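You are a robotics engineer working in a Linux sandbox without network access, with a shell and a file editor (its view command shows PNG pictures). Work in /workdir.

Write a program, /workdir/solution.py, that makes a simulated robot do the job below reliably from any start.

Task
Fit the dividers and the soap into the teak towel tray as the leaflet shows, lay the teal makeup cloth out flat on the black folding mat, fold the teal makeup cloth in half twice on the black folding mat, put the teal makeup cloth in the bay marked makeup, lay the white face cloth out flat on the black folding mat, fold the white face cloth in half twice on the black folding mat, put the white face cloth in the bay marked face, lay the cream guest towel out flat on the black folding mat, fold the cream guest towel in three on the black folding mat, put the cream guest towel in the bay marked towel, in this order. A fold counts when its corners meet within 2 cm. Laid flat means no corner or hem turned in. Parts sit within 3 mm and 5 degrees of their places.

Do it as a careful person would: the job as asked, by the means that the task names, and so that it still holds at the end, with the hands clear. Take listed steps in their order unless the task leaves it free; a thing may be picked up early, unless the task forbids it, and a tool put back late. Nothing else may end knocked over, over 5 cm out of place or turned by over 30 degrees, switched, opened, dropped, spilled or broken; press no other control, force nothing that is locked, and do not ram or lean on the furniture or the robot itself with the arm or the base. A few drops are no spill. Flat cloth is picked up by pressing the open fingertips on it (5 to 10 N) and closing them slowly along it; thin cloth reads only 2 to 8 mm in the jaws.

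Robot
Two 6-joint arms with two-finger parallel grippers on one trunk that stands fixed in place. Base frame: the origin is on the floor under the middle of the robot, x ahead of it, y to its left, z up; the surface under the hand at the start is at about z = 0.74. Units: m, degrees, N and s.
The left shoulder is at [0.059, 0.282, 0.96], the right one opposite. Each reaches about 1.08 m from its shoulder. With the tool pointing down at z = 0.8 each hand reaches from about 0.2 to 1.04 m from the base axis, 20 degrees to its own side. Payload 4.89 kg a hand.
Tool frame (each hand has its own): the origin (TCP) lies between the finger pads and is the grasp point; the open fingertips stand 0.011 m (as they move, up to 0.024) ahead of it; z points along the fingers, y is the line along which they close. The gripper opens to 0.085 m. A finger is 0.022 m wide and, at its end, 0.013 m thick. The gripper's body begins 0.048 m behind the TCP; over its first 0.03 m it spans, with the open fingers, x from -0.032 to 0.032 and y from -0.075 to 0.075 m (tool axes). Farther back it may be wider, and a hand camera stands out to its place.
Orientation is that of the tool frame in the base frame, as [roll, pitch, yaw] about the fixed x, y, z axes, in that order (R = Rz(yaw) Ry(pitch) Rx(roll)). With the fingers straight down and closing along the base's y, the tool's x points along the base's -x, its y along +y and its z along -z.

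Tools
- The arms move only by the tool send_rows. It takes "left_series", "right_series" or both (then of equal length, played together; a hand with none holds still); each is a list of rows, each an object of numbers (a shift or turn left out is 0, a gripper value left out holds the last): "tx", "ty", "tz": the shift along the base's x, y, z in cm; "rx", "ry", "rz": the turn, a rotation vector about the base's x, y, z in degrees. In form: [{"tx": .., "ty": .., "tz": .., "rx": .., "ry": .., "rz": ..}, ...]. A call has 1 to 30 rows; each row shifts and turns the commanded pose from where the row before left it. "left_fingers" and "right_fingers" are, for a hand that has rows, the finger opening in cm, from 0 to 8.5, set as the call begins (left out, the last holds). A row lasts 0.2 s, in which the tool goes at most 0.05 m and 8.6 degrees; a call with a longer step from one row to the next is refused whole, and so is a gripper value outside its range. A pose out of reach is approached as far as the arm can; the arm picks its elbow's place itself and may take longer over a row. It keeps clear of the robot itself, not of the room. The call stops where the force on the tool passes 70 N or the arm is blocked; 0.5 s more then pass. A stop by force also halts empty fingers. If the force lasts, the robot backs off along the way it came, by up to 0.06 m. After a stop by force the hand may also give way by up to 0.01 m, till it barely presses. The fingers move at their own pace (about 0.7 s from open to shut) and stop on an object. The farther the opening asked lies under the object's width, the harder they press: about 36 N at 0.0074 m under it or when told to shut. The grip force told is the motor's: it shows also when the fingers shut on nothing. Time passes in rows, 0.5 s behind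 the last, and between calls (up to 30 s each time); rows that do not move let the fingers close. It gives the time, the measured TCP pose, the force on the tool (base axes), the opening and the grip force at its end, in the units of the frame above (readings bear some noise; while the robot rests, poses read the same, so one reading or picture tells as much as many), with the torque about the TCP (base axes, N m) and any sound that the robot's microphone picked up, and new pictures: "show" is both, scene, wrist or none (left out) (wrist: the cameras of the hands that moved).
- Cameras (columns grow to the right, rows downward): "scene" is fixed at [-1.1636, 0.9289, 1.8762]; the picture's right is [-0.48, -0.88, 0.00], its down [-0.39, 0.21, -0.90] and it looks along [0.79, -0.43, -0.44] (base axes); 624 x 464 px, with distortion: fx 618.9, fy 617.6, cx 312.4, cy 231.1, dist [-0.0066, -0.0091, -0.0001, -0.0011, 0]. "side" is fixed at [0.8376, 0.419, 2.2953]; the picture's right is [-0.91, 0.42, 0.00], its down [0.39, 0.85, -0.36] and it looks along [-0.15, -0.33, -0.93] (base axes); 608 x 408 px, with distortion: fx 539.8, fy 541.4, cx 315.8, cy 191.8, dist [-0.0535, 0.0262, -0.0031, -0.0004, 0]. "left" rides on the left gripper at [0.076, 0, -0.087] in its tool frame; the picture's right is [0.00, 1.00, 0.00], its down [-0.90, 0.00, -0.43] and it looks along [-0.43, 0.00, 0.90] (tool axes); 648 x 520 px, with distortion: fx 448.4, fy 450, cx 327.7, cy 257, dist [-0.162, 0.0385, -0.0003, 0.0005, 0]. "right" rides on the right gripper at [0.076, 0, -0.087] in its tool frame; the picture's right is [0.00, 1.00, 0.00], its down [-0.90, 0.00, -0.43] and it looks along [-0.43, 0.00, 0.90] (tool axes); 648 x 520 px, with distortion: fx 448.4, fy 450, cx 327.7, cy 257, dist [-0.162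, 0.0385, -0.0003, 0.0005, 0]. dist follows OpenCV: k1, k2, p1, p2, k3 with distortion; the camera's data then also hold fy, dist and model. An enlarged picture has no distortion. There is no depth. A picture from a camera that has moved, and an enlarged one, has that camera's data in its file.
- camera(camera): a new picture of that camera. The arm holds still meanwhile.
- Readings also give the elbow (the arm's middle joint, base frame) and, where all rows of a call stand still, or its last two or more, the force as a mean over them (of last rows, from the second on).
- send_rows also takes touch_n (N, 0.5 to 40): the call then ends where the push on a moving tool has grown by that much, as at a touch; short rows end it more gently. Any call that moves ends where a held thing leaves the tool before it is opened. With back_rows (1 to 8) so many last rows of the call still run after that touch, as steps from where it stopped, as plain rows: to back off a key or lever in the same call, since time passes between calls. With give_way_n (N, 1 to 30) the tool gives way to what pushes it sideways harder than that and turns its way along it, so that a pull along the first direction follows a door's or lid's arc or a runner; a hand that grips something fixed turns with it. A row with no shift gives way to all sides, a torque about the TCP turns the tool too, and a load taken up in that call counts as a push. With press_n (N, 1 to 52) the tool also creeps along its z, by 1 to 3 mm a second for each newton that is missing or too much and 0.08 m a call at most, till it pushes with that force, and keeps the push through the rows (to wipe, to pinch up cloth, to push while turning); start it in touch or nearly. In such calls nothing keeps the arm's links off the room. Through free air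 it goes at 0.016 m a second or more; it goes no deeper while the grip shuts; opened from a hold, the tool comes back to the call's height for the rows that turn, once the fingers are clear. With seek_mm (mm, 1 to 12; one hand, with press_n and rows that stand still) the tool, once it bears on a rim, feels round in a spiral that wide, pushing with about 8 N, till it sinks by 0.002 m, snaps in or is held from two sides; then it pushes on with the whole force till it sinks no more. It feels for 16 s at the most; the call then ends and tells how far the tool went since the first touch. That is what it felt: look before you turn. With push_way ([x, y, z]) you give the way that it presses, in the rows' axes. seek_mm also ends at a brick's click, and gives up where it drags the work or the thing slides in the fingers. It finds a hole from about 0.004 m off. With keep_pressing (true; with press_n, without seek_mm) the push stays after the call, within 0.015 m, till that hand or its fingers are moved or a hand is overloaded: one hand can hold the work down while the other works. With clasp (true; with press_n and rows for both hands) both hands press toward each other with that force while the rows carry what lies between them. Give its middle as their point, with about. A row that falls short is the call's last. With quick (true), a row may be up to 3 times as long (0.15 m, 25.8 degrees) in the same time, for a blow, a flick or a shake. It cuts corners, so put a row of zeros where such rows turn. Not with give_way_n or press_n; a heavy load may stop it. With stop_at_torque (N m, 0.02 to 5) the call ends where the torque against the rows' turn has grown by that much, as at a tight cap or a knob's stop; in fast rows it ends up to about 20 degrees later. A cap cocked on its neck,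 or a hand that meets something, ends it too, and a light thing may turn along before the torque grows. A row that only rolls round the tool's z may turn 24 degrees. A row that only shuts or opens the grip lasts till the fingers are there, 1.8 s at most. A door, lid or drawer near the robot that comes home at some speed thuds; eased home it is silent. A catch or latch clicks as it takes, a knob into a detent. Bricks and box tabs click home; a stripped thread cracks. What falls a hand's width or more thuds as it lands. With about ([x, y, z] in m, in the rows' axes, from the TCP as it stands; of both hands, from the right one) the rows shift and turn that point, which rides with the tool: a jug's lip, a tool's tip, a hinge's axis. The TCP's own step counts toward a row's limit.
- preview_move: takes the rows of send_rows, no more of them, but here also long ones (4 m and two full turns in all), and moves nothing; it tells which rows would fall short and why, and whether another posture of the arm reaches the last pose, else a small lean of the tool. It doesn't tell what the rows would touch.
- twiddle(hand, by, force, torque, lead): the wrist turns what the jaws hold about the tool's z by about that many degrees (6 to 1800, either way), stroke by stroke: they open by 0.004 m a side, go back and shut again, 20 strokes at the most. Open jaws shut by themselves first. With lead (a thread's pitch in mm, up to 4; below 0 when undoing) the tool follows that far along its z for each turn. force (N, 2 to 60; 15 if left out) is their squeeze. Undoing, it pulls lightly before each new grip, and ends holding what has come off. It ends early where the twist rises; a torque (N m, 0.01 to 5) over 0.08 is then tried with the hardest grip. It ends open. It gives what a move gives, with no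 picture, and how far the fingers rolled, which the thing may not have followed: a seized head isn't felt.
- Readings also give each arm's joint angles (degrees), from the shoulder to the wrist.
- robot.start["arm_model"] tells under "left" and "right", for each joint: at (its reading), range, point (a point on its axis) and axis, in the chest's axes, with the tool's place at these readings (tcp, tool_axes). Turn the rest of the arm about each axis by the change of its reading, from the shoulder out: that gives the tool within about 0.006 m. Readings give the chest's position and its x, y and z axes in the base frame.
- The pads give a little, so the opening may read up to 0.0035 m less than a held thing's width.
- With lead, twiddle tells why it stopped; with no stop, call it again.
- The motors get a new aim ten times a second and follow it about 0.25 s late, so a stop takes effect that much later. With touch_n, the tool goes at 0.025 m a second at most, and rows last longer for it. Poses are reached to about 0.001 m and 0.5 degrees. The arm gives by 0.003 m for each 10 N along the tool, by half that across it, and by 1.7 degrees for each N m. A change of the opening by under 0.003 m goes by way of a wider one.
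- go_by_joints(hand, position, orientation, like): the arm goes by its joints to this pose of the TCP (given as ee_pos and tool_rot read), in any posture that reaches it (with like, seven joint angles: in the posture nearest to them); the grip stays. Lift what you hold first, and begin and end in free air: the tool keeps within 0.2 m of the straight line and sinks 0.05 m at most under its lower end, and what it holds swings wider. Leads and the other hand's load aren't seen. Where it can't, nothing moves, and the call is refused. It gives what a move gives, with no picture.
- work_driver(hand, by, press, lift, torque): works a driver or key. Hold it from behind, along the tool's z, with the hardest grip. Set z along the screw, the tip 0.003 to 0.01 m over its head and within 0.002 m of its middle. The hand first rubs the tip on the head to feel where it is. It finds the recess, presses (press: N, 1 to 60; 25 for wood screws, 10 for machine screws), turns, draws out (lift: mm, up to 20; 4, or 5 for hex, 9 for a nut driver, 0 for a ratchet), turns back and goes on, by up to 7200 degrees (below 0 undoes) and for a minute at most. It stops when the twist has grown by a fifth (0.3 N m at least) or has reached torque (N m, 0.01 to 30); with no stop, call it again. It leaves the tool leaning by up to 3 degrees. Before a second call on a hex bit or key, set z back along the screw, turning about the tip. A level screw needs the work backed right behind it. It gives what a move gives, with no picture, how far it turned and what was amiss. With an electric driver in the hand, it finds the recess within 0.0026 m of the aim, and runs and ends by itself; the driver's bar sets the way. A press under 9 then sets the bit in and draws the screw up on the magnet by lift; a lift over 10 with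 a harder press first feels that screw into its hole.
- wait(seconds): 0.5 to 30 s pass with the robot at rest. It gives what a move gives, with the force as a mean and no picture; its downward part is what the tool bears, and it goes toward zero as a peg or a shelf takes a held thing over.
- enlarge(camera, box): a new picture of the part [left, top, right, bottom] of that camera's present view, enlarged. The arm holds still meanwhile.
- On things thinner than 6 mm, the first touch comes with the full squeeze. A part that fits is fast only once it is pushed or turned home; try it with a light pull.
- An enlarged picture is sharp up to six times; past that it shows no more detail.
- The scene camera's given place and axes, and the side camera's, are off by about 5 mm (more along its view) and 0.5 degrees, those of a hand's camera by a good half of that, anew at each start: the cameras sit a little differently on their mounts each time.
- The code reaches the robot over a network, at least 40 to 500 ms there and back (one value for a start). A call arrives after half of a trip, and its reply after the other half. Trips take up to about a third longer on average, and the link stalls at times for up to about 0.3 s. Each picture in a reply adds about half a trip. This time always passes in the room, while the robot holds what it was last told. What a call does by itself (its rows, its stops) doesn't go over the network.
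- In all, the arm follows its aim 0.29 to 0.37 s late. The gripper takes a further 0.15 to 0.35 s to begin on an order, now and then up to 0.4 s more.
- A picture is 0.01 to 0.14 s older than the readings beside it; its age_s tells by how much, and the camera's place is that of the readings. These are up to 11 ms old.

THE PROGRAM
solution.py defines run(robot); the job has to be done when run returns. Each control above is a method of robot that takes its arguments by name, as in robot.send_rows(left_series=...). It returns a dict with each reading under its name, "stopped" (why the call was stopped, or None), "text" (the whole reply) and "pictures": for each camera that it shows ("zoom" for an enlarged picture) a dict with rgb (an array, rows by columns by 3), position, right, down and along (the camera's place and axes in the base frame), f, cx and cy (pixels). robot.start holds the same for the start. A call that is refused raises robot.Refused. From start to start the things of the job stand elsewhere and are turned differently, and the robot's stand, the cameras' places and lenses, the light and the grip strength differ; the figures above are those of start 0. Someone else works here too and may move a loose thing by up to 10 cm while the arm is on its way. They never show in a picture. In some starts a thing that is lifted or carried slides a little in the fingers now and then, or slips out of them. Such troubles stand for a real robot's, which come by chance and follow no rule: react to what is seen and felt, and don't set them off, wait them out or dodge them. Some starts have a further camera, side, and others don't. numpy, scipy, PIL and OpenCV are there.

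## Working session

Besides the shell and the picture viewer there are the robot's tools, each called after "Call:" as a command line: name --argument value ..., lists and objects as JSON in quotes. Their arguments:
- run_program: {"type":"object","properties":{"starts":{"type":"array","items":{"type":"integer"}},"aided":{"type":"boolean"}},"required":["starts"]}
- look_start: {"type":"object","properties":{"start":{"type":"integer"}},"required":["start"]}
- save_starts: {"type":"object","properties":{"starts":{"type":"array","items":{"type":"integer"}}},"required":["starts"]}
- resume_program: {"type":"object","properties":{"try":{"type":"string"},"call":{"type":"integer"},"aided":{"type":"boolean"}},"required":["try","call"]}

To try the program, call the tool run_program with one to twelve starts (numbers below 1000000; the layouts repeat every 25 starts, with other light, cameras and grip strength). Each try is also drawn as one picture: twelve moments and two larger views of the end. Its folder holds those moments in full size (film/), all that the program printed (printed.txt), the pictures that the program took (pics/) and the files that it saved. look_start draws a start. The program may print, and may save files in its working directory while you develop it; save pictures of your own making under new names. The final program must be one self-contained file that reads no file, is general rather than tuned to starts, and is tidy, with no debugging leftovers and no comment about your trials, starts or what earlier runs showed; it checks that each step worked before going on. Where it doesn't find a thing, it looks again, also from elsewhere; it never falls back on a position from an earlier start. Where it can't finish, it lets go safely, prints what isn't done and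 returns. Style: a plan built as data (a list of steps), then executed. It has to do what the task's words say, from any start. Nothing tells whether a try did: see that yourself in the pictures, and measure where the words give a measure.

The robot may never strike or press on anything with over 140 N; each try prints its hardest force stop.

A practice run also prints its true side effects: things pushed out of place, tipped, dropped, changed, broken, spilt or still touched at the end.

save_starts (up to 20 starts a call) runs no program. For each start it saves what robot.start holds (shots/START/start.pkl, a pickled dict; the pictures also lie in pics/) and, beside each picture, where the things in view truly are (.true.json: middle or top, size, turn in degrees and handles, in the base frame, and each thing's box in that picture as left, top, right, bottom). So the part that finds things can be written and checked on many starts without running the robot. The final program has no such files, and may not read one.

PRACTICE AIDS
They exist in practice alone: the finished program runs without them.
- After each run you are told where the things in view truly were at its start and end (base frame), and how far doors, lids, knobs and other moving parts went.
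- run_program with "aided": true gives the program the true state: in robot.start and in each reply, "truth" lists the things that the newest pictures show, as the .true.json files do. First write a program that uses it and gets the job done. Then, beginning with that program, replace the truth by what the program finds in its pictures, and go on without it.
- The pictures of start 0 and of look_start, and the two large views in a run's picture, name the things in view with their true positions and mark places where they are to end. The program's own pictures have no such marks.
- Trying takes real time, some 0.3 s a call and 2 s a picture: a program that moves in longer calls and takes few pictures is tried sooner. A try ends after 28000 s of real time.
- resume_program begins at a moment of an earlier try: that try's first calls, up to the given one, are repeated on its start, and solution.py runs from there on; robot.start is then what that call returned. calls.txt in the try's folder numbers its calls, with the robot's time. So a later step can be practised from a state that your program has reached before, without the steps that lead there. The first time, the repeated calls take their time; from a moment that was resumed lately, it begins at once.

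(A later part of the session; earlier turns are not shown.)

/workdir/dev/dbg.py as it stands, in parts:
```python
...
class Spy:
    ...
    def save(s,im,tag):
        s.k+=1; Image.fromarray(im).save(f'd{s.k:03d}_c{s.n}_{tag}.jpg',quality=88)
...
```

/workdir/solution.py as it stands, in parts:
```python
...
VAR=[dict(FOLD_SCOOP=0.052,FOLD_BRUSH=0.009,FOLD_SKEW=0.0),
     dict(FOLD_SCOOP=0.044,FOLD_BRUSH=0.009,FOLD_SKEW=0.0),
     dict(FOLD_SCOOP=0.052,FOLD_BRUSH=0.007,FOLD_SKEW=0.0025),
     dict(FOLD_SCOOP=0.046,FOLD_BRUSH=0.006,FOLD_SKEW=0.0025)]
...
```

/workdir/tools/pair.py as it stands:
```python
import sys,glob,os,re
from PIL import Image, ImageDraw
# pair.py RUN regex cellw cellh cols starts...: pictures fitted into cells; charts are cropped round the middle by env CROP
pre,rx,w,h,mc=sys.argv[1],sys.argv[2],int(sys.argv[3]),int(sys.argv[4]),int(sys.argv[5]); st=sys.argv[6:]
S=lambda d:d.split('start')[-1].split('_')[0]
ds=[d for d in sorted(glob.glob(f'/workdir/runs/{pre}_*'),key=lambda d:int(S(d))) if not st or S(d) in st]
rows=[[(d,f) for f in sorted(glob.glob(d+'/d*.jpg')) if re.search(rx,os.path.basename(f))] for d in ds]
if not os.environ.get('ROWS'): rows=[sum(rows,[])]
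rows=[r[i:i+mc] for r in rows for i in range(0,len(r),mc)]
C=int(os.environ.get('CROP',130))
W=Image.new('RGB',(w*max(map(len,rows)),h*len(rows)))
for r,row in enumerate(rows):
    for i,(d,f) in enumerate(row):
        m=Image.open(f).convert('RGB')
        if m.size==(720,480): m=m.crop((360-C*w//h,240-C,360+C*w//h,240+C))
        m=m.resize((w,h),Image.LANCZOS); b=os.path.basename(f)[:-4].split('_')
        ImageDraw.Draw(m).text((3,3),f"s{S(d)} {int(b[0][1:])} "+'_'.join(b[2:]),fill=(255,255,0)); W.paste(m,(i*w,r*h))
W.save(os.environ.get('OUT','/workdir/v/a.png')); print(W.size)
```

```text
truly, at the start (base frame, m): long divider middle [0.898, -0.253, 0.767], turned -85.0 degrees; short divider middle [0.864, -0.234, 0.767], turned -85.0 degrees; green bath soap middle [0.834, -0.032, 0.755], turned 99.0 degrees; teal makeup cloth middle [0.535, 0.361, 0.762]; black folding mat top [0.595, 0.03, 0.743], turned -90.0 degrees; bay marked makeup top [0.729, -0.274, 0.746], turned -90.0 degrees; white face cloth middle [0.764, 0.385, 0.759]; bay marked face top [0.547, -0.274, 0.746], turned -90.0 degrees; cream guest towel middle [0.896, 0.097, 0.763]; bay marked towel top [0.669, -0.432, 0.746], turned -90.0 degrees
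truly, at the end (base frame, m): long divider middle [0.635, -0.351, 0.769], turned -180.0 degrees; short divider middle [0.634, -0.272, 0.769], turned -90.0 degrees; green bath soap middle [0.485, -0.445, 0.761], turned 90.0 degrees; teal makeup cloth middle [0.715, -0.272, 0.753]; black folding mat top [0.595, 0.03, 0.743], turned -90.0 degrees; bay marked makeup top [0.726, -0.273, 0.746], turned -90.0 degrees; white face cloth middle [0.59, 0.036, 0.746]; bay marked face top [0.544, -0.273, 0.746], turned -90.0 degrees; cream guest towel middle [0.896, 0.097, 0.763]; bay marked towel top [0.666, -0.431, 0.746], turned -90.0 degrees; teak towel tray middle [0.635, -0.349, 0.766], turned -90.0 degrees; slotted beech block middle [0.879, -0.175, 0.75], turned -85.0 degrees
30 s, done: find the mat and calibrate the hand cameras
89 s, done: fit the long divider
143 s, done: fit the short divider
185 s, done: fit the soap
337 s, done: lay the teal makeup cloth out flat (5 moves, sides 241, 248, 242, 239 mm, corners rounded by 0, 3, 9, 1 mm, 95 % of its area)
382 s, done: fold the teal makeup cloth in half (sides 244, 125, 242, 124 mm)
417 s, failed: fold the teal makeup cloth in half again: folded, its sides are 128, 120, 132, 136 mm and its layers 29 mm apart
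712 s, done: lay the teal makeup cloth out flat (10 moves, sides 237, 247, 247, 242 mm, corners rounded by 1, 8, 2, 1 mm, 96 % of its area)
755 s, done: fold the teal makeup cloth in half (sides 247, 124, 252, 124 mm)
790 s, failed: fold the teal makeup cloth in half again: folded, its sides are 134, 127, 128, 127 mm and its layers 28 mm apart
1006 s, done: lay the teal makeup cloth out flat (7 moves, sides 245, 246, 245, 245 mm, corners rounded by 3, 4, 1, 4 mm, 97 % of its area)
1043 s, failed: fold the teal makeup cloth in half: folded once, its sides are 263, 127, 245, 118 mm
1314 s, done: lay the teal makeup cloth out flat (9 moves, sides 240, 243, 248, 241 mm, corners rounded by 0, 1, 2, 4 mm, 95 % of its area)
1357 s, done: fold the teal makeup cloth in half (sides 250, 126, 245, 124 mm)
1389 s, done: fold the teal makeup cloth in half again (sides 130, 123, 123, 129 mm)
1442 s, done: put the teal makeup cloth in its bay (sides 130, 122, 125, 121 mm)
1628 s, done: lay the white face cloth out flat (5 moves, sides 247, 241, 246, 250 mm, corners rounded by 7, 3, 1, 4 mm, 97 % of its area)
1668 s, done: fold the white face cloth in half (sides 249, 124, 243, 124 mm)
Stopping: the job has taken too long
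Not done: fold the white face cloth in half again; put the white face cloth in its bay; lay the cream guest towel out flat; fold the cream guest towel in three; put the cream guest towel in its bay; take the hands clear

start 4: the program ran to its end; ended at 1658 s after 671 calls; force stops 0; side effects: none; picture: runs/022_start4/film.png
truly, at the start (base frame, m): long divider middle [0.959, -0.332, 0.767], turned -95.0 degrees; short divider middle [0.928, -0.307, 0.767], turned -95.0 degrees; green bath soap middle [0.916, -0.094, 0.755], turned -21.0 degrees; teal makeup cloth middle [0.65, 0.279, 0.76]; black folding mat top [0.645, -0.07, 0.743], turned -90.0 degrees; bay marked makeup top [0.779, -0.374, 0.746], turned -90.0 degrees; white face cloth middle [0.827, 0.335, 0.757]; bay marked face top [0.597, -0.374, 0.746], turned -90.0 degrees; cream guest towel middle [0.924, 0.012, 0.763]; bay marked towel top [0.719, -0.532, 0.746], turned -90.0 degrees
truly, at the end (base frame, m): long divider middle [0.686, -0.454, 0.769], turned 180.0 degrees; short divider middle [0.686, -0.375, 0.769], turned -90.0 degrees; green bath soap middle [0.536, -0.546, 0.761], turned -90.0 degrees; teal makeup cloth middle [0.763, -0.375, 0.755]; black folding mat top [0.645, -0.07, 0.743], turned -90.0 degrees; bay marked makeup top [0.777, -0.374, 0.746], turned -90.0 degrees; white face cloth middle [0.582, -0.376, 0.756]; bay marked face top [0.595, -0.374, 0.746], turned -90.0 degrees; cream guest towel middle [0.658, -0.074, 0.746]; bay marked towel top [0.717, -0.532, 0.746], turned -90.0 degrees
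30 s, done: find the mat and calibrate the hand cameras
89 s, done: fit the long divider
124 s, failed: fit the short divider: the short divider is not between the fingers
147 s, done: fit the short divider
191 s, done: fit the soap
289 s, done: lay the teal makeup cloth out flat (3 moves, sides 240, 241, 245, 245 mm, corners rounded by 5, 0, 1, 4 mm, 95 % of its area)
334 s, done: fold the teal makeup cloth in half (sides 250, 125, 243, 124 mm)
375 s, failed: fold the teal makeup cloth in half again: folded, its sides are 139, 120, 143, 131 mm and its layers 8 mm apart
564 s, done: lay the teal makeup cloth out flat (6 moves, sides 244, 239, 245, 246 mm, corners rounded by 3, 8, 1, 4 mm, 95 % of its area)
606 s, done: fold the teal makeup cloth in half (sides 248, 126, 247, 122 mm)
644 s, done: fold the teal makeup cloth in half again (sides 125, 123, 129, 125 mm)
686 s, failed: put the teal makeup cloth in its bay: the pinch is empty
748 s, failed: put the teal makeup cloth in its bay: in its bay, its sides are 103, 122, 120, 124 mm
   stopped in row 1 (right hand): the held thing left the tool; the commanded pose is now the measured one
943 s, done: lay the teal makeup cloth out flat (7 moves, sides 242, 247, 246, 241 mm, corners rounded by 0, 2, 4, 9 mm, 96 % of its area)
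993 s, done: fold the teal makeup cloth in half (sides 242, 125, 245, 122 mm)
1036 s, done: fold the teal makeup cloth in half again (sides 128, 125, 129, 127 mm)
1078 s, done: put the teal makeup cloth in its bay (sides 113, 119, 117, 127 mm)
1182 s, done: lay the white face cloth out flat (3 moves, sides 248, 246, 245, 244 mm, corners rounded by 2, 3, 3, 4 mm, 97 % of its area)
1228 s, done: fold the white face cloth in half (sides 250, 123, 246, 126 mm)
1266 s, done: fold the white face cloth in half again (sides 128, 124, 133, 129 mm)
1308 s, done: put the white face cloth in its bay (sides 106, 122, 126, 123 mm)
Stopping: the job has taken too long
Not done: lay the cream guest towel out flat; fold the cream guest towel in three; put the cream guest towel in its bay; take the hands clear

start 6: the program ran to its end; ended at 1660 s after 656 calls; force stops 0; side effects: none; picture: runs/022_start6/film.png
truly, at the start (base frame, m): long divider middle [0.944, -0.377, 0.767], turned -94.0 degrees; short divider middle [0.913, -0.352, 0.767], turned -94.0 degrees; green bath soap middle [0.877, -0.075, 0.755], turned -100.0 degrees; teal makeup cloth middle [0.617, 0.408, 0.761]; black folding mat top [0.645, 0.03, 0.743], turned -90.0 degrees; bay marked makeup top [0.779, -0.274, 0.746], turned -90.0 degrees; white face cloth middle [0.805, 0.369, 0.759]; bay marked face top [0.597, -0.274, 0.746], turned -90.0 degrees; cream guest towel middle [0.955, 0.13, 0.76]; bay marked towel top [0.719, -0.432, 0.746], turned -90.0 degrees; teak towel tray middle [0.688, -0.35, 0.766], turned -90.0 degrees
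truly, at the end (base frame, m): long divider middle [0.685, -0.352, 0.769], turned -180.0 degrees; short divider middle [0.685, -0.273, 0.769], turned -90.0 degrees; green bath soap middle [0.535, -0.446, 0.761], turned -90.0 degrees; teal makeup cloth middle [0.776, -0.27, 0.76]; black folding mat top [0.645, 0.03, 0.743], turned -90.0 degrees; bay marked makeup top [0.776, -0.273, 0.746], turned -90.0 degrees; white face cloth middle [0.74, 0.042, 0.75]; bay marked face top [0.594, -0.273, 0.746], turned -90.0 degrees; cream guest towel middle [0.955, 0.13, 0.76]; teak towel tray middle [0.685, -0.349, 0.766], turned -90.0 degrees; slotted beech block middle [0.937, -0.296, 0.75], turned -94.0 degrees; slotted beech block middle [0.929, -0.411, 0.75], turned -94.0 degrees; leaflet middle [1.099, -0.36, 0.873], turned -96.0 degrees
30 s, done: find the mat and calibrate the hand cameras
92 s, done: fit the long divider
149 s, done: fit the short divider
170 s, failed: fit the soap: the soap is not between the fingers
231 s, done: fit the soap
575 s, done: lay the teal makeup cloth out flat (11 moves, sides 241, 236, 245, 250 mm, corners rounded by 10, 0, 6, 4 mm, 95 % of its area)
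620 s, done: fold the teal makeup cloth in half (sides 241, 122, 249, 125 mm)
657 s, failed: fold the teal makeup cloth in half again: folded, its sides are 132, 124, 121, 127 mm and its layers 59 mm apart
860 s, done: lay the teal makeup cloth out flat (6 moves, sides 245, 246, 244, 245 mm, corners rounded by 1, 3, 8, 2 mm, 97 % of its area)
905 s, failed: fold the teal makeup cloth in half: folded once, its sides are 232, 126, 258, 127 mm
1087 s, done: lay the teal makeup cloth out flat (6 moves, sides 244, 242, 245, 247 mm, corners rounded by 9, 2, 5, 5 mm, 96 % of its area)
1126 s, done: fold the teal makeup cloth in half (sides 246, 124, 248, 127 mm)
1164 s, failed: fold the teal makeup cloth in half again: folded, its sides are 126, 119, 134, 129 mm and its layers 23 mm apart
1439 s, done: lay the teal makeup cloth out flat (8 moves, sides 242, 246, 245, 247 mm, corners rounded by 10, 1, 9, 2 mm, 97 % of its area)
1485 s, done: fold the teal makeup cloth in half (sides 245, 125, 250, 124 mm)
1521 s, done: fold the teal makeup cloth in half again (sides 121, 124, 124, 130 mm)
1588 s, done: put the teal makeup cloth in its bay (sides 106, 127, 105, 123 mm)
Stopping: the job has taken too long
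Not done: lay the white face cloth out flat; fold the white face cloth in half; fold the white face cloth in half again; put the white face cloth in its bay; lay the cream guest towel out flat; fold the cream guest towel in three; put the cream guest towel in its bay; take the hands clear

start 7: the program ran to its end; ended at 1674 s after 641 calls; force stops 0; side effects: none; picture: runs/022_start7/film.png
truly, at the start (base frame, m): long divider middle [0.872, -0.356, 0.767], turned -84.0 degrees; short divider middle [0.837, -0.337, 0.767], turned -84.0 degrees; green bath soap middle [0.826, -0.032, 0.755], turned 64.0 degrees; teal makeup cloth middle [0.482, 0.301, 0.762]; black folding mat top [0.545, -0.02, 0.743], turned -90.0 degrees; bay marked makeup top [0.679, -0.324, 0.746], turned -90.0 degrees; white face cloth middle [0.743, 0.357, 0.757]; bay marked face top [0.497, -0.324, 0.746], turned -90.0 degrees; cream guest towel middle [0.834, 0.099, 0.758]; bay marked towel top [0.619, -0.482, 0.746], turned -90.0 degrees; teak towel tray middle [0.588, -0.4, 0.766], turned -90.0 degrees; slotted beech block middle [0.849, -0.278, 0.75], turned -84.0 degrees; slotted beech block middle [0.861, -0.392, 0.75], turned -84.0 degrees; leaflet middle [1.02, -0.419, 0.873], turned -90.0 degrees
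truly, at the end (base frame, m): long divider middle [0.589, -0.403, 0.769], turned 180.0 degrees; short divider middle [0.588, -0.323, 0.769], turned -90.0 degrees; green bath soap middle [0.438, -0.496, 0.761], turned 90.0 degrees; teal makeup cloth middle [0.662, -0.321, 0.754]; black folding mat top [0.545, -0.02, 0.743], turned -90.0 degrees; bay marked makeup top [0.679, -0.323, 0.746], turned -90.0 degrees; white face cloth middle [0.594, -0.001, 0.753]; bay marked face top [0.497, -0.323, 0.746], turned -90.0 degrees; cream guest towel middle [0.834, 0.099, 0.758]; bay marked towel top [0.619, -0.481, 0.746], turned -90.0 degrees; slotted beech block middle [0.851, -0.278, 0.75], turned -84.0 degrees; teak towel tray middle [0.588, -0.399, 0.766], turned -90.0 degrees; slotted beech block middle [0.863, -0.392, 0.75], turned -84.0 degrees
25 s, done: find the mat and calibrate the hand cameras
85 s, done: fit the long divider
141 s, done: fit the short divider
197 s, done: fit the soap
296 s, done: lay the teal makeup cloth out flat (3 moves, sides 245, 238, 244, 242 mm, corners rounded by 3, 1, 0, 4 mm, 94 % of its area)
344 s, done: fold the teal makeup cloth in half (sides 246, 122, 247, 122 mm)
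389 s, done: fold the teal makeup cloth in half again (sides 122, 125, 132, 127 mm)
432 s, done: put the teal makeup cloth in its bay (sides 110, 130, 129, 123 mm)
688 s, done: lay the white face cloth out flat (8 moves, sides 246, 247, 245, 248 mm, corners rounded by 1, 10, 2, 3 mm, 98 % of its area)
730 s, done: fold the white face cloth in half (sides 247, 124, 251, 123 mm)
769 s, failed: fold the white face cloth in half again: folded, its sides are 130, 117, 141, 133 mm and its layers 37 mm apart
1035 s, done: lay the white face cloth out flat (8 moves, sides 243, 239, 244, 249 mm, corners rounded by 5, 1, 9, 2 mm, 96 % of its area)
1084 s, done: fold the white face cloth in half (sides 240, 119, 247, 123 mm)
1126 s, done: fold the white face cloth in half again (sides 121, 118, 132, 131 mm)
1177 s, failed: put the white face cloth in its bay: the pinch is empty
1189 s, failed: put the white face cloth in its bay: folded, its sides are 103, 136, 133, 118 mm and its layers 19 mm apart
1544 s, done: lay the white face cloth out flat (11 moves, sides 243, 236, 246, 247 mm, corners rounded by 8, 0, 2, 3 mm, 95 % of its area)
1589 s, failed: fold the white face cloth in half: folded once, its sides are 253, 120, 231, 118 mm
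Stopping: the job has taken too long
Not done: lay the white face cloth out flat; fold the white face cloth in half; fold the white face cloth in half again; put the white face cloth in its bay; lay the cream guest towel out flat; fold the cream guest towel in three; put the cream guest towel in its bay; take the hands clear

start 9: the program ran to its end; ended at 1660 s after 734 calls; force stops 0; side effects: none; picture: runs/022_start9/film.png
truly, at the start (base frame, m): long divider middle [0.945, -0.203, 0.767], turned -88.0 degrees; short divider middle [0.911, -0.181, 0.767], turned -88.0 degrees; green bath soap middle [0.923, 0.038, 0.755], turned 105.0 degrees; teal makeup cloth middle [0.593, 0.381, 0.763]; black folding mat top [0.645, 0.08, 0.743], turned -90.0 degrees; bay marked makeup top [0.779, -0.224, 0.746], turned -90.0 degrees; white face cloth middle [0.789, 0.493, 0.757]; bay marked face top [0.597, -0.224, 0.746], turned -90.0 degrees; cream guest towel middle [0.902, 0.222, 0.757]; bay marked towel top [0.719, -0.382, 0.746], turned -90.0 degrees; teak towel tray middle [0.688, -0.3, 0.766], turned -90.0 degrees; slotted beech block middle [0.931, -0.238, 0.75], turned -88.0 degrees; slotted beech block middle [0.927, -0.123, 0.75], turned -88.0 degrees
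truly, at the end (base frame, m): long divider middle [0.686, -0.302, 0.769], turned -180.0 degrees; short divider middle [0.686, -0.223, 0.769], turned -90.0 degrees; green bath soap middle [0.536, -0.395, 0.761], turned 90.0 degrees; teal makeup cloth middle [0.761, -0.22, 0.758]; black folding mat top [0.645, 0.08, 0.743], turned -90.0 degrees; bay marked makeup top [0.777, -0.223, 0.746], turned -90.0 degrees; white face cloth middle [0.639, 0.057, 0.745]; bay marked face top [0.595, -0.223, 0.746], turned -90.0 degrees; cream guest towel middle [0.902, 0.222, 0.757]; bay marked towel top [0.717, -0.381, 0.746], turned -90.0 degrees; slotted beech block middle [0.93, -0.123, 0.75], turned -87.0 degrees; slotted beech block middle [0.936, -0.238, 0.75], turned -87.0 degrees; teak towel tray middle [0.686, -0.299, 0.766], turned -90.0 degrees; leaflet middle [1.115, -0.271, 0.873], turned -89.0 degrees
25 s, done: find the mat and calibrate the hand cameras
75 s, done: fit the long divider
126 s, done: fit the short divider
162 s, done: fit the soap
   stopped in row 1 (left hand): the held thing left the tool; the commanded pose is now the measured one
268 s, done: lay the teal makeup cloth out flat (4 moves, sides 238, 241, 247, 244 mm, corners rounded by 5, 2, 6, 1 mm, 95 % of its area)
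308 s, done: fold the teal makeup cloth in half (sides 246, 125, 243, 124 mm)
340 s, failed: fold the teal makeup cloth in half again: folded, its sides are 128, 115, 147, 134 mm and its layers 21 mm apart
676 s, done: lay the teal makeup cloth out flat (12 moves, sides 244, 246, 247, 246 mm, corners rounded by 2, 10, 1, 5 mm, 97 % of its area)
713 s, failed: fold the teal makeup cloth in half: folded once, its sides are 234, 123, 248, 123 mm
827 s, done: lay the teal makeup cloth out flat (4 moves, sides 243, 248, 246, 242 mm, corners rounded by 1, 2, 10, 1 mm, 96 % of its area)
863 s, done: fold the teal makeup cloth in half (sides 247, 124, 243, 124 mm)
900 s, done: fold the teal makeup cloth in half again (sides 128, 130, 124, 125 mm)
939 s, failed: put the teal makeup cloth in its bay: the pinch is empty
950 s, failed: put the teal makeup cloth in its bay: folded, its sides are 116, 135, 112, 116 mm and its layers 22 mm apart
1233 s, done: lay the teal makeup cloth out flat (10 moves, sides 245, 245, 244, 238 mm, corners rounded by 5, 4, 6, 0 mm, 95 % of its area)
1266 s, done: fold the teal makeup cloth in half (sides 237, 121, 249, 125 mm)
1305 s, done: fold the teal makeup cloth in half again (sides 134, 121, 127, 130 mm)
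1344 s, done: put the teal makeup cloth in its bay (sides 108, 120, 113, 127 mm)
1431 s, done: lay the white face cloth out flat (3 moves, sides 243, 246, 246, 244 mm, corners rounded by 1, 3, 2, 2 mm, 96 % of its area)
1472 s, done: fold the white face cloth in half (sides 248, 122, 242, 124 mm)
1504 s, failed: fold the white face cloth in half again: folded, its sides are 139, 124, 124, 128 mm and its layers 22 mm apart
Stopping: the job has taken too long
Not done: lay the white face cloth out flat; fold the white face cloth in half; fold the white face cloth in half again; put the white face cloth in its bay; lay the cream guest towel out flat; fold the cream guest towel in three; put the cream guest towel in its bay; take the hands clear

start 11: the program ran to its end; ended at 1677 s after 734 calls; force stops 0; side effects: none; picture: runs/022_start11/film.png
truly, at the start (base frame, m): long divider middle [0.793, -0.446, 0.767], turned -96.0 degrees; short divider middle [0.762, -0.42, 0.767], turned -96.0 degrees; green bath soap middle [0.728, -0.086, 0.755], turned 26.0 degrees; teal makeup cloth middle [0.46, 0.265, 0.76]; black folding mat top [0.495, -0.07, 0.743], turned -90.0 degrees; bay marked makeup top [0.629, -0.374, 0.746], turned -90.0 degrees; white face cloth middle [0.692, 0.322, 0.757]; bay marked face top [0.447, -0.374, 0.746], turned -90.0 degrees; cream guest towel middle [0.764, 0.028, 0.759]; bay marked towel top [0.569, -0.532, 0.746], turned -90.0 degrees; teak towel tray middle [0.538, -0.45, 0.766], turned -90.0 degrees; slotted beech block middle [0.786, -0.365, 0.75], turned -96.0 degrees; slotted beech block middle [0.774, -0.479, 0.75], turned -96.0 degrees; leaflet middle [0.959, -0.536, 0.873], turned -87.0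 degrees
truly, at the end (base frame, m): long divider middle [0.536, -0.451, 0.769], turned 180.0 degrees; short divider middle [0.536, -0.373, 0.769], turned -90.0 degrees; green bath soap middle [0.387, -0.544, 0.761], turned 90.0 degrees; teal makeup cloth middle [0.53, 0.05, 0.764]; black folding mat top [0.495, -0.07, 0.743], turned -90.0 degrees; bay marked makeup top [0.628, -0.373, 0.746], turned -90.0 degrees; white face cloth middle [0.692, 0.322, 0.757]; bay marked face top [0.446, -0.373, 0.746], turned -90.0 degrees; cream guest towel middle [0.764, 0.028, 0.759]; bay marked towel top [0.568, -0.531, 0.746], turned -90.0 degrees; teak towel tray middle [0.537, -0.449, 0.766], turned -90.0 degrees
22 s, done: find the mat and calibrate the hand cameras
76 s, done: fit the long divider
126 s, done: fit the short divider
177 s, done: fit the soap
383 s, done: lay the teal makeup cloth out flat (7 moves, sides 239, 243, 244, 249 mm, corners rounded by 6, 0, 9, 7 mm, 96 % of its area)
428 s, done: fold the teal makeup cloth in half (sides 244, 127, 248, 126 mm)
464 s, failed: fold the teal makeup cloth in half again: folded, its sides are 129, 126, 130, 127 mm and its layers 29 mm apart
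697 s, done: lay the teal makeup cloth out flat (8 moves, sides 240, 241, 251, 250 mm, corners rounded by 7, 1, 8, 5 mm, 97 % of its area)
739 s, done: fold the teal makeup cloth in half (sides 252, 123, 245, 125 mm)
774 s, failed: fold the teal makeup cloth in half again: folded, its sides are 107, 131, 212, 140 mm and its layers 50 mm apart
1016 s, done: lay the teal makeup cloth out flat (9 moves, sides 237, 248, 246, 240 mm, corners rounded by 2, 9, 5, 2 mm, 95 % of its area)
1060 s, failed: fold the teal makeup cloth in half: folded once, its sides are 243, 107, 250, 129 mm
1121 s, done: lay the teal makeup cloth out flat (2 moves, sides 245, 242, 251, 247 mm, corners rounded by 1, 1, 2, 3 mm, 98 % of its area)
1166 s, done: fold the teal makeup cloth in half (sides 250, 123, 245, 128 mm)
1211 s, failed: fold the teal makeup cloth in half again: folded, its sides are 130, 121, 142, 128 mm and its layers 26 mm apart
1510 s, done: lay the teal makeup cloth out flat (10 moves, sides 250, 237, 244, 249 mm, corners rounded by 4, 8, 4, 3 mm, 96 % of its area)
1554 s, done: fold the teal makeup cloth in half (sides 250, 123, 253, 123 mm)
1589 s, failed: fold the teal makeup cloth in half again: folded, its sides are 121, 132, 140, 120 mm and its layers 20 mm apart
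   stopped in row 13 (left hand): the held thing left the tool; the commanded pose is now the measured one
Stopping: the job has taken too long
Not done: lay the teal makeup cloth out flat; fold the teal makeup cloth in half; fold the teal makeup cloth in half again; put the teal makeup cloth in its bay; lay the white face cloth out flat; fold the white face cloth in half; fold the white face cloth in half again; put the white face cloth in its bay; lay the cream guest towel out flat; fold the cream guest towel in three; put the cream guest towel in its bay; take the hands clear

start 14: the program ran to its end; ended at 1681 s after 698 calls; force stops 0; side effects: none; picture: runs/022_start14/film.png
truly, at the start (base frame, m): long divider middle [0.989, -0.509, 0.767], turned -89.0 degrees; short divider middle [0.955, -0.488, 0.767], turned -89.0 degrees; green bath soap middle [0.936, -0.248, 0.755], turned -87.0 degrees; teal makeup cloth middle [0.655, 0.215, 0.758]; black folding mat top [0.695, -0.17, 0.743], turned -90.0 degrees; bay marked makeup top [0.829, -0.474, 0.746], turned -90.0 degrees; white face cloth middle [0.864, 0.162, 0.758]; bay marked face top [0.647, -0.474, 0.746], turned -90.0 degrees; cream guest towel middle [0.955, -0.108, 0.759]; bay marked towel top [0.769, -0.632, 0.746], turned -90.0 degrees
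truly, at the end (base frame, m): long divider middle [0.735, -0.552, 0.769], turned 180.0 degrees; short divider middle [0.735, -0.473, 0.769], turned -90.0 degrees; green bath soap middle [0.585, -0.644, 0.761], turned -91.0 degrees; teal makeup cloth middle [0.69, -0.112, 0.749]; black folding mat top [0.695, -0.17, 0.743], turned -90.0 degrees; bay marked makeup top [0.826, -0.473, 0.746], turned -90.0 degrees; white face cloth middle [0.864, 0.162, 0.758]; bay marked face top [0.644, -0.473, 0.746], turned -90.0 degrees; cream guest towel middle [0.954, -0.108, 0.759]; bay marked towel top [0.766, -0.631, 0.746], turned -90.0 degrees
30 s, done: find the mat and calibrate the hand cameras
86 s, done: fit the long divider
136 s, done: fit the short divider
173 s, done: fit the soap
470 s, done: lay the teal makeup cloth out flat (10 moves, sides 239, 240, 245, 251 mm, corners rounded by 4, 2, 2, 4 mm, 96 % of its area)
510 s, done: fold the teal makeup cloth in half (sides 246, 120, 247, 127 mm)
542 s, failed: fold the teal makeup cloth in half again: folded, its sides are 116, 125, 182, 136 mm and its layers 61 mm apart
749 s, done: lay the teal makeup cloth out flat (7 moves, sides 242, 241, 250, 241 mm, corners rounded by 5, 4, 3, 3 mm, 96 % of its area)
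788 s, failed: fold the teal makeup cloth in half: folded once, its sides are 250, 117, 259, 110 mm
914 s, done: lay the teal makeup cloth out flat (4 moves, sides 245, 248, 248, 241 mm, corners rounded by 1, 3, 3, 3 mm, 97 % of its area)
954 s, done: fold the teal makeup cloth in half (sides 248, 125, 249, 122 mm)
986 s, done: fold the teal makeup cloth in half again (sides 127, 124, 134, 129 mm)
1028 s, failed: put the teal makeup cloth in its bay: it does not lie within its bay
1637 s, done: lay the teal makeup cloth out flat (21 moves, sides 242, 245, 249, 243 mm, corners rounded by 4, 2, 5, 6 mm, 96 % of its area)
1677 s, done: fold the teal makeup cloth in half (sides 250, 124, 249, 124 mm)
Stopping: the job has taken too long
Not done: fold the teal makeup cloth in half again; put the teal makeup cloth in its bay; lay the white face cloth out flat; fold the white face cloth in half; fold the white face cloth in half again; put the white face cloth in its bay; lay the cream guest towel out flat; fold the cream guest towel in three; put the cream guest towel in its bay; take the hands clear

start 15: the program ran to its end; ended at 1616 s after 713 calls; force stops 0; side effects: none; picture: runs/022_start15/film.png
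truly, at the start (base frame, m): long divider middle [0.993, -0.556, 0.763], turned -91.0 degrees; short divider middle [0.912, -0.418, 0.767], turned -91.0 degrees; green bath soap middle [0.903, -0.241, 0.755], turned 96.0 degrees; teal makeup cloth middle [0.599, 0.184, 0.765]; black folding mat top [0.645, -0.12, 0.743], turned -90.0 degrees; bay marked makeup top [0.779, -0.424, 0.746], turned -90.0 degrees; white face cloth middle [0.795, 0.26, 0.76]; bay marked face top [0.597, -0.424, 0.746], turned -90.0 degrees; cream guest towel middle [0.924, -0.009, 0.758]; bay marked towel top [0.719, -0.582, 0.746], turned -90.0 degrees; teak towel tray middle [0.688, -0.5, 0.766], turned -90.0 degrees
truly, at the end (base frame, m): long divider middle [0.683, -0.502, 0.769], turned 180.0 degrees; short divider middle [0.683, -0.422, 0.769], turned -90.0 degrees; green bath soap middle [0.533, -0.594, 0.761], turned 90.0 degrees; teal makeup cloth middle [0.761, -0.422, 0.753]; black folding mat top [0.645, -0.12, 0.743], turned -90.0 degrees; bay marked makeup top [0.775, -0.423, 0.746], turned -90.0 degrees; white face cloth middle [0.573, -0.059, 0.75]; bay marked face top [0.593, -0.423, 0.746], turned -90.0 degrees; cream guest towel middle [0.924, -0.009, 0.758]; bay marked towel top [0.715, -0.581, 0.746], turned -90.0 degrees
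29 s, done: find the mat and calibrate the hand cameras
83 s, done: fit the long divider
131 s, done: fit the short divider
177 s, done: fit the soap
361 s, done: lay the teal makeup cloth out flat (7 moves, sides 248, 243, 247, 247 mm, corners rounded by 9, 1, 9, 6 mm, 97 % of its area)
400 s, done: fold the teal makeup cloth in half (sides 255, 122, 248, 123 mm)
437 s, done: fold the teal makeup cloth in half again (sides 126, 128, 131, 124 mm)
476 s, done: put the teal makeup cloth in its bay (sides 128, 124, 128, 124 mm)
605 s, done: lay the white face cloth out flat (4 moves, sides 243, 244, 247, 242 mm, corners rounded by 0, 3, 2, 5 mm, 96 % of its area)
646 s, done: fold the white face cloth in half (sides 251, 124, 244, 125 mm)
681 s, failed: fold the white face cloth in half again: folded, its sides are 147, 131, 89, 129 mm and its layers 44 mm apart
990 s, done: lay the white face cloth out flat (11 moves, sides 242, 249, 237, 243 mm, corners rounded by 8, 3, 5, 0 mm, 95 % of its area)
1033 s, done: fold the white face cloth in half (sides 251, 124, 248, 123 mm)
1044 s, failed: fold the white face cloth in half again: stopped in row 3 (right hand): the held thing left the tool; the commanded pose is now the measured one
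1080 s, failed: fold the white face cloth in half again: folded, its sides are 135, 122, 124, 129 mm and its layers 50 mm apart
1256 s, done: lay the white face cloth out flat (6 moves, sides 243, 243, 243, 245 mm, corners rounded by 2, 2, 9, 3 mm, 95 % of its area)
1290 s, done: fold the white face cloth in half (sides 248, 124, 248, 123 mm)
1304 s, failed: fold the white face cloth in half again: a fingertip is caught
1342 s, failed: fold the white face cloth in half again: folded, its sides are 128, 124, 138, 124 mm and its layers 47 mm apart
1539 s, done: lay the white face cloth out flat (7 moves, sides 242, 246, 244, 248 mm, corners rounded by 7, 2, 8, 3 mm, 96 % of its area)
1579 s, done: fold the white face cloth in half (sides 248, 125, 248, 124 mm)
1609 s, failed: fold the white face cloth in half again: folded, its sides are 127, 123, 125, 130 mm and its layers 20 mm apart
Not done: lay the white face cloth out flat; fold the white face cloth in half; fold the white face cloth in half again; put the white face cloth in its bay; lay the cream guest towel out flat; fold the cream guest towel in three; put the cream guest towel in its bay; take the hands clear

start 19: the program ran to its end; ended at 1664 s after 716 calls; force stops 0; side effects: none; picture: runs/022_start19/film.png
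truly, at the start (base frame, m): long divider middle [0.961, -0.215, 0.767], turned -88.0 degrees; short divider middle [0.927, -0.194, 0.767], turned -88.0 degrees; green bath soap middle [0.855, 0.039, 0.755], turned -180.0 degrees; teal makeup cloth middle [0.587, 0.401, 0.761]; black folding mat top [0.645, 0.08, 0.743], turned -90.0 degrees; bay marked makeup top [0.779, -0.224, 0.746], turned -90.0 degrees; white face cloth middle [0.83, 0.45, 0.757]; bay marked face top [0.597, -0.224, 0.746], turned -90.0 degrees; cream guest towel middle [0.924, 0.197, 0.764]; bay marked towel top [0.719, -0.382, 0.746], turned -90.0 degrees
truly, at the end (base frame, m): long divider middle [0.688, -0.3, 0.769], turned 180.0 degrees; short divider middle [0.688, -0.222, 0.769], turned -90.0 degrees; green bath soap middle [0.537, -0.393, 0.761], turned 89.0 degrees; teal makeup cloth middle [0.653, 0.052, 0.745]; black folding mat top [0.645, 0.08, 0.743], turned -90.0 degrees; bay marked makeup top [0.779, -0.222, 0.746], turned -90.0 degrees; white face cloth middle [0.83, 0.45, 0.757]; bay marked face top [0.597, -0.221, 0.746], turned -90.0 degrees; cream guest towel middle [0.924, 0.197, 0.764]; bay marked towel top [0.719, -0.38, 0.746], turned -90.0 degrees; teak towel tray middle [0.688, -0.297, 0.766], turned -90.0 degrees
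26 s, done: find the mat and calibrate the hand cameras
82 s, done: fit the long divider
131 s, done: fit the short divider
181 s, done: fit the soap
385 s, done: lay the teal makeup cloth out flat (7 moves, sides 243, 246, 245, 237 mm, corners rounded by 0, 3, 3, 2 mm, 95 % of its area)
418 s, done: fold the teal makeup cloth in half (sides 248, 123, 245, 123 mm)
463 s, failed: fold the teal makeup cloth in half again: folded, its sides are 159, 82, 147, 150 mm and its layers 51 mm apart
872 s, done: lay the teal makeup cloth out flat (14 moves, sides 245, 250, 248, 242 mm, corners rounded by 10, 8, 6, 7 mm, 97 % of its area)
913 s, done: fold the teal makeup cloth in half (sides 247, 127, 249, 121 mm)
944 s, done: fold the teal makeup cloth in half again (sides 127, 132, 129, 125 mm)
980 s, failed: put the teal makeup cloth in its bay: the pinch is empty
991 s, failed: put the teal makeup cloth in its bay: folded, its sides are 124, 130, 122, 117 mm and its layers 21 mm apart
1305 s, done: lay the teal makeup cloth out flat (11 moves, sides 236, 239, 244, 247 mm, corners rounded by 4, 9, 3, 3 mm, 94 % of its area)
1347 s, failed: fold the teal makeup cloth in half: folded once, its sides are 242, 115, 252, 123 mm
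Stopping: the job has taken too long
Not done: lay the teal makeup cloth out flat; fold the teal makeup cloth in half; fold the teal makeup cloth in half again; put the teal makeup cloth in its bay; lay the white face cloth out flat; fold the white face cloth in half; fold the white face cloth in half again; put the white face cloth in its bay; lay the cream guest towel out flat; fold the cream guest towel in three; put the cream guest towel in its bay; take the hands clear
```

```bash
cd /workdir; cat > /tmp/f2.py <<'EOF'
import sys,glob,os,re
from PIL import Image,ImageDraw
pre=sys.argv[1]; kind=sys.argv[2]; S=lambda d:int(d.split('start')[-1].split('_')[0])
items=[]
for d in sorted(glob.glob(f'/workdir/runs/{pre}_*'),key=S):
    n=0; var=''; L=list(open(d+'/log.txt')); pin=''
    for l in L:
        w=l.split()
        if w and w[0].isdigit(): n=int(w[0])
        elif l.startswith('# VAR'): var=','.join(re.findall(r': ([\d.]+)',l)).replace('0.0','')
        elif l.startswith('# pinched'): pin=re.findall(r"', ([\d.]+), ([\d.]+)",l)[0]
        elif l.startswith('# FOLDED'):
            f=glob.glob(f'{d}/d*_c{n}_fold2.jpg')
            if f:
                g=[x for k in range(1,5) for x in glob.glob(f'{d}/d*_c{n+k}_{kind}.jpg')]
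                off=float(l.split(']')[4].split()[0])
                items.append((var,S(d),n,f[0],g[0] if g else None,off,pin))
items.sort(key=lambda i:i[0]); print(len(items))
a,b=int(sys.argv[3]),int(sys.argv[4]); items=items[a:b]; C=6; w,h=320,256
W=Image.new('RGB',(w*C,h*((len(items)+C-1)//C)))
for i,(var,s,n,f,g,off,pin) in enumerate(items):
    if not g: continue
    m=Image.open(g).convert('RGB')
    if kind=='inspect': m=m.crop((110,20,540,364))
    m=m.resize((w,h),Image.LANCZOS); ImageDraw.Draw(m).text((3,3),f's{s} c{n} {var} off{off*1000:.0f} {pin}',fill=(255,255,0)); W.paste(m,(i%C*w,i//C*h))
W.save('/workdir/v/a.png'); print(W.size)
EOF
python /tmp/f2.py 022 inspect 0 24
```

```text
40
(1920, 1024)
```

View /workdir/v/a.png

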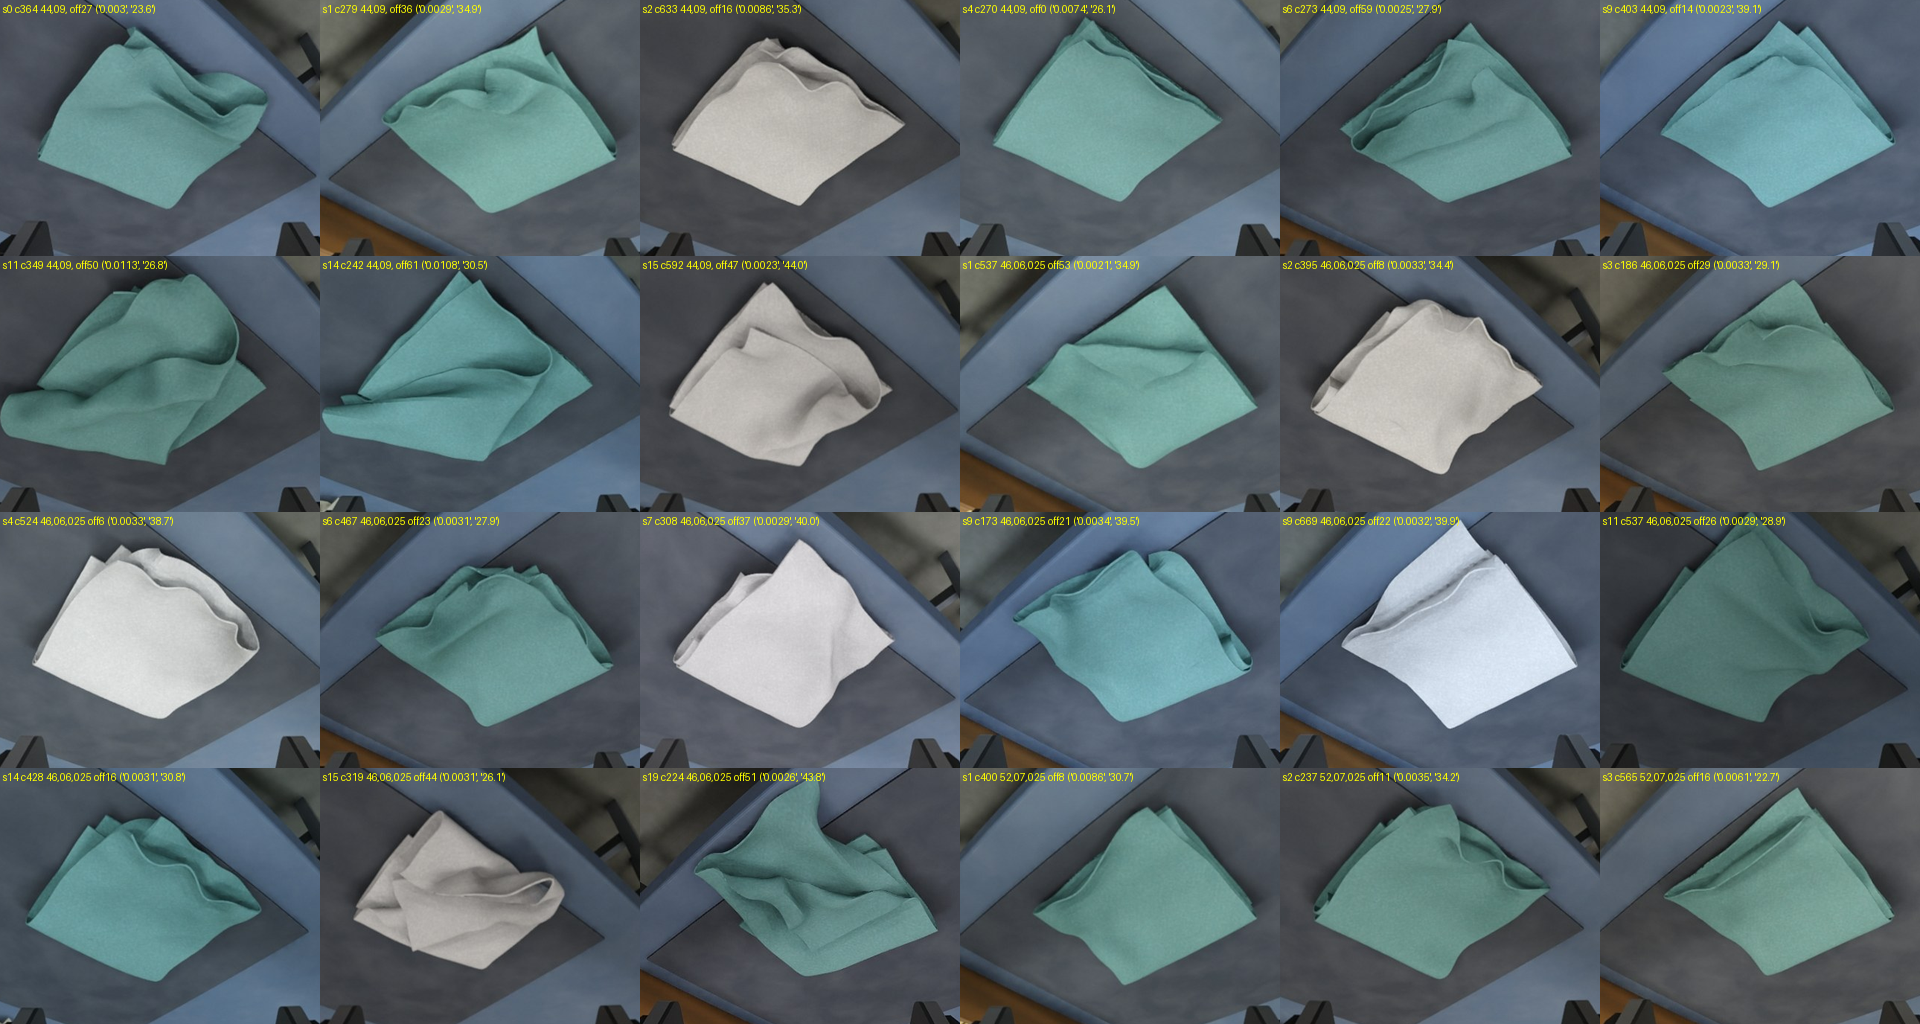

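```bash
cd /workdir; python /tmp/f2.py 022 inspect 24 42; cp v/a.png v/b.png; CROP=100 python tools/pair.py 022 '_Zbay|_bay' 240 200 8
```

```text
40
(1920, 768)
(1920, 800)
```

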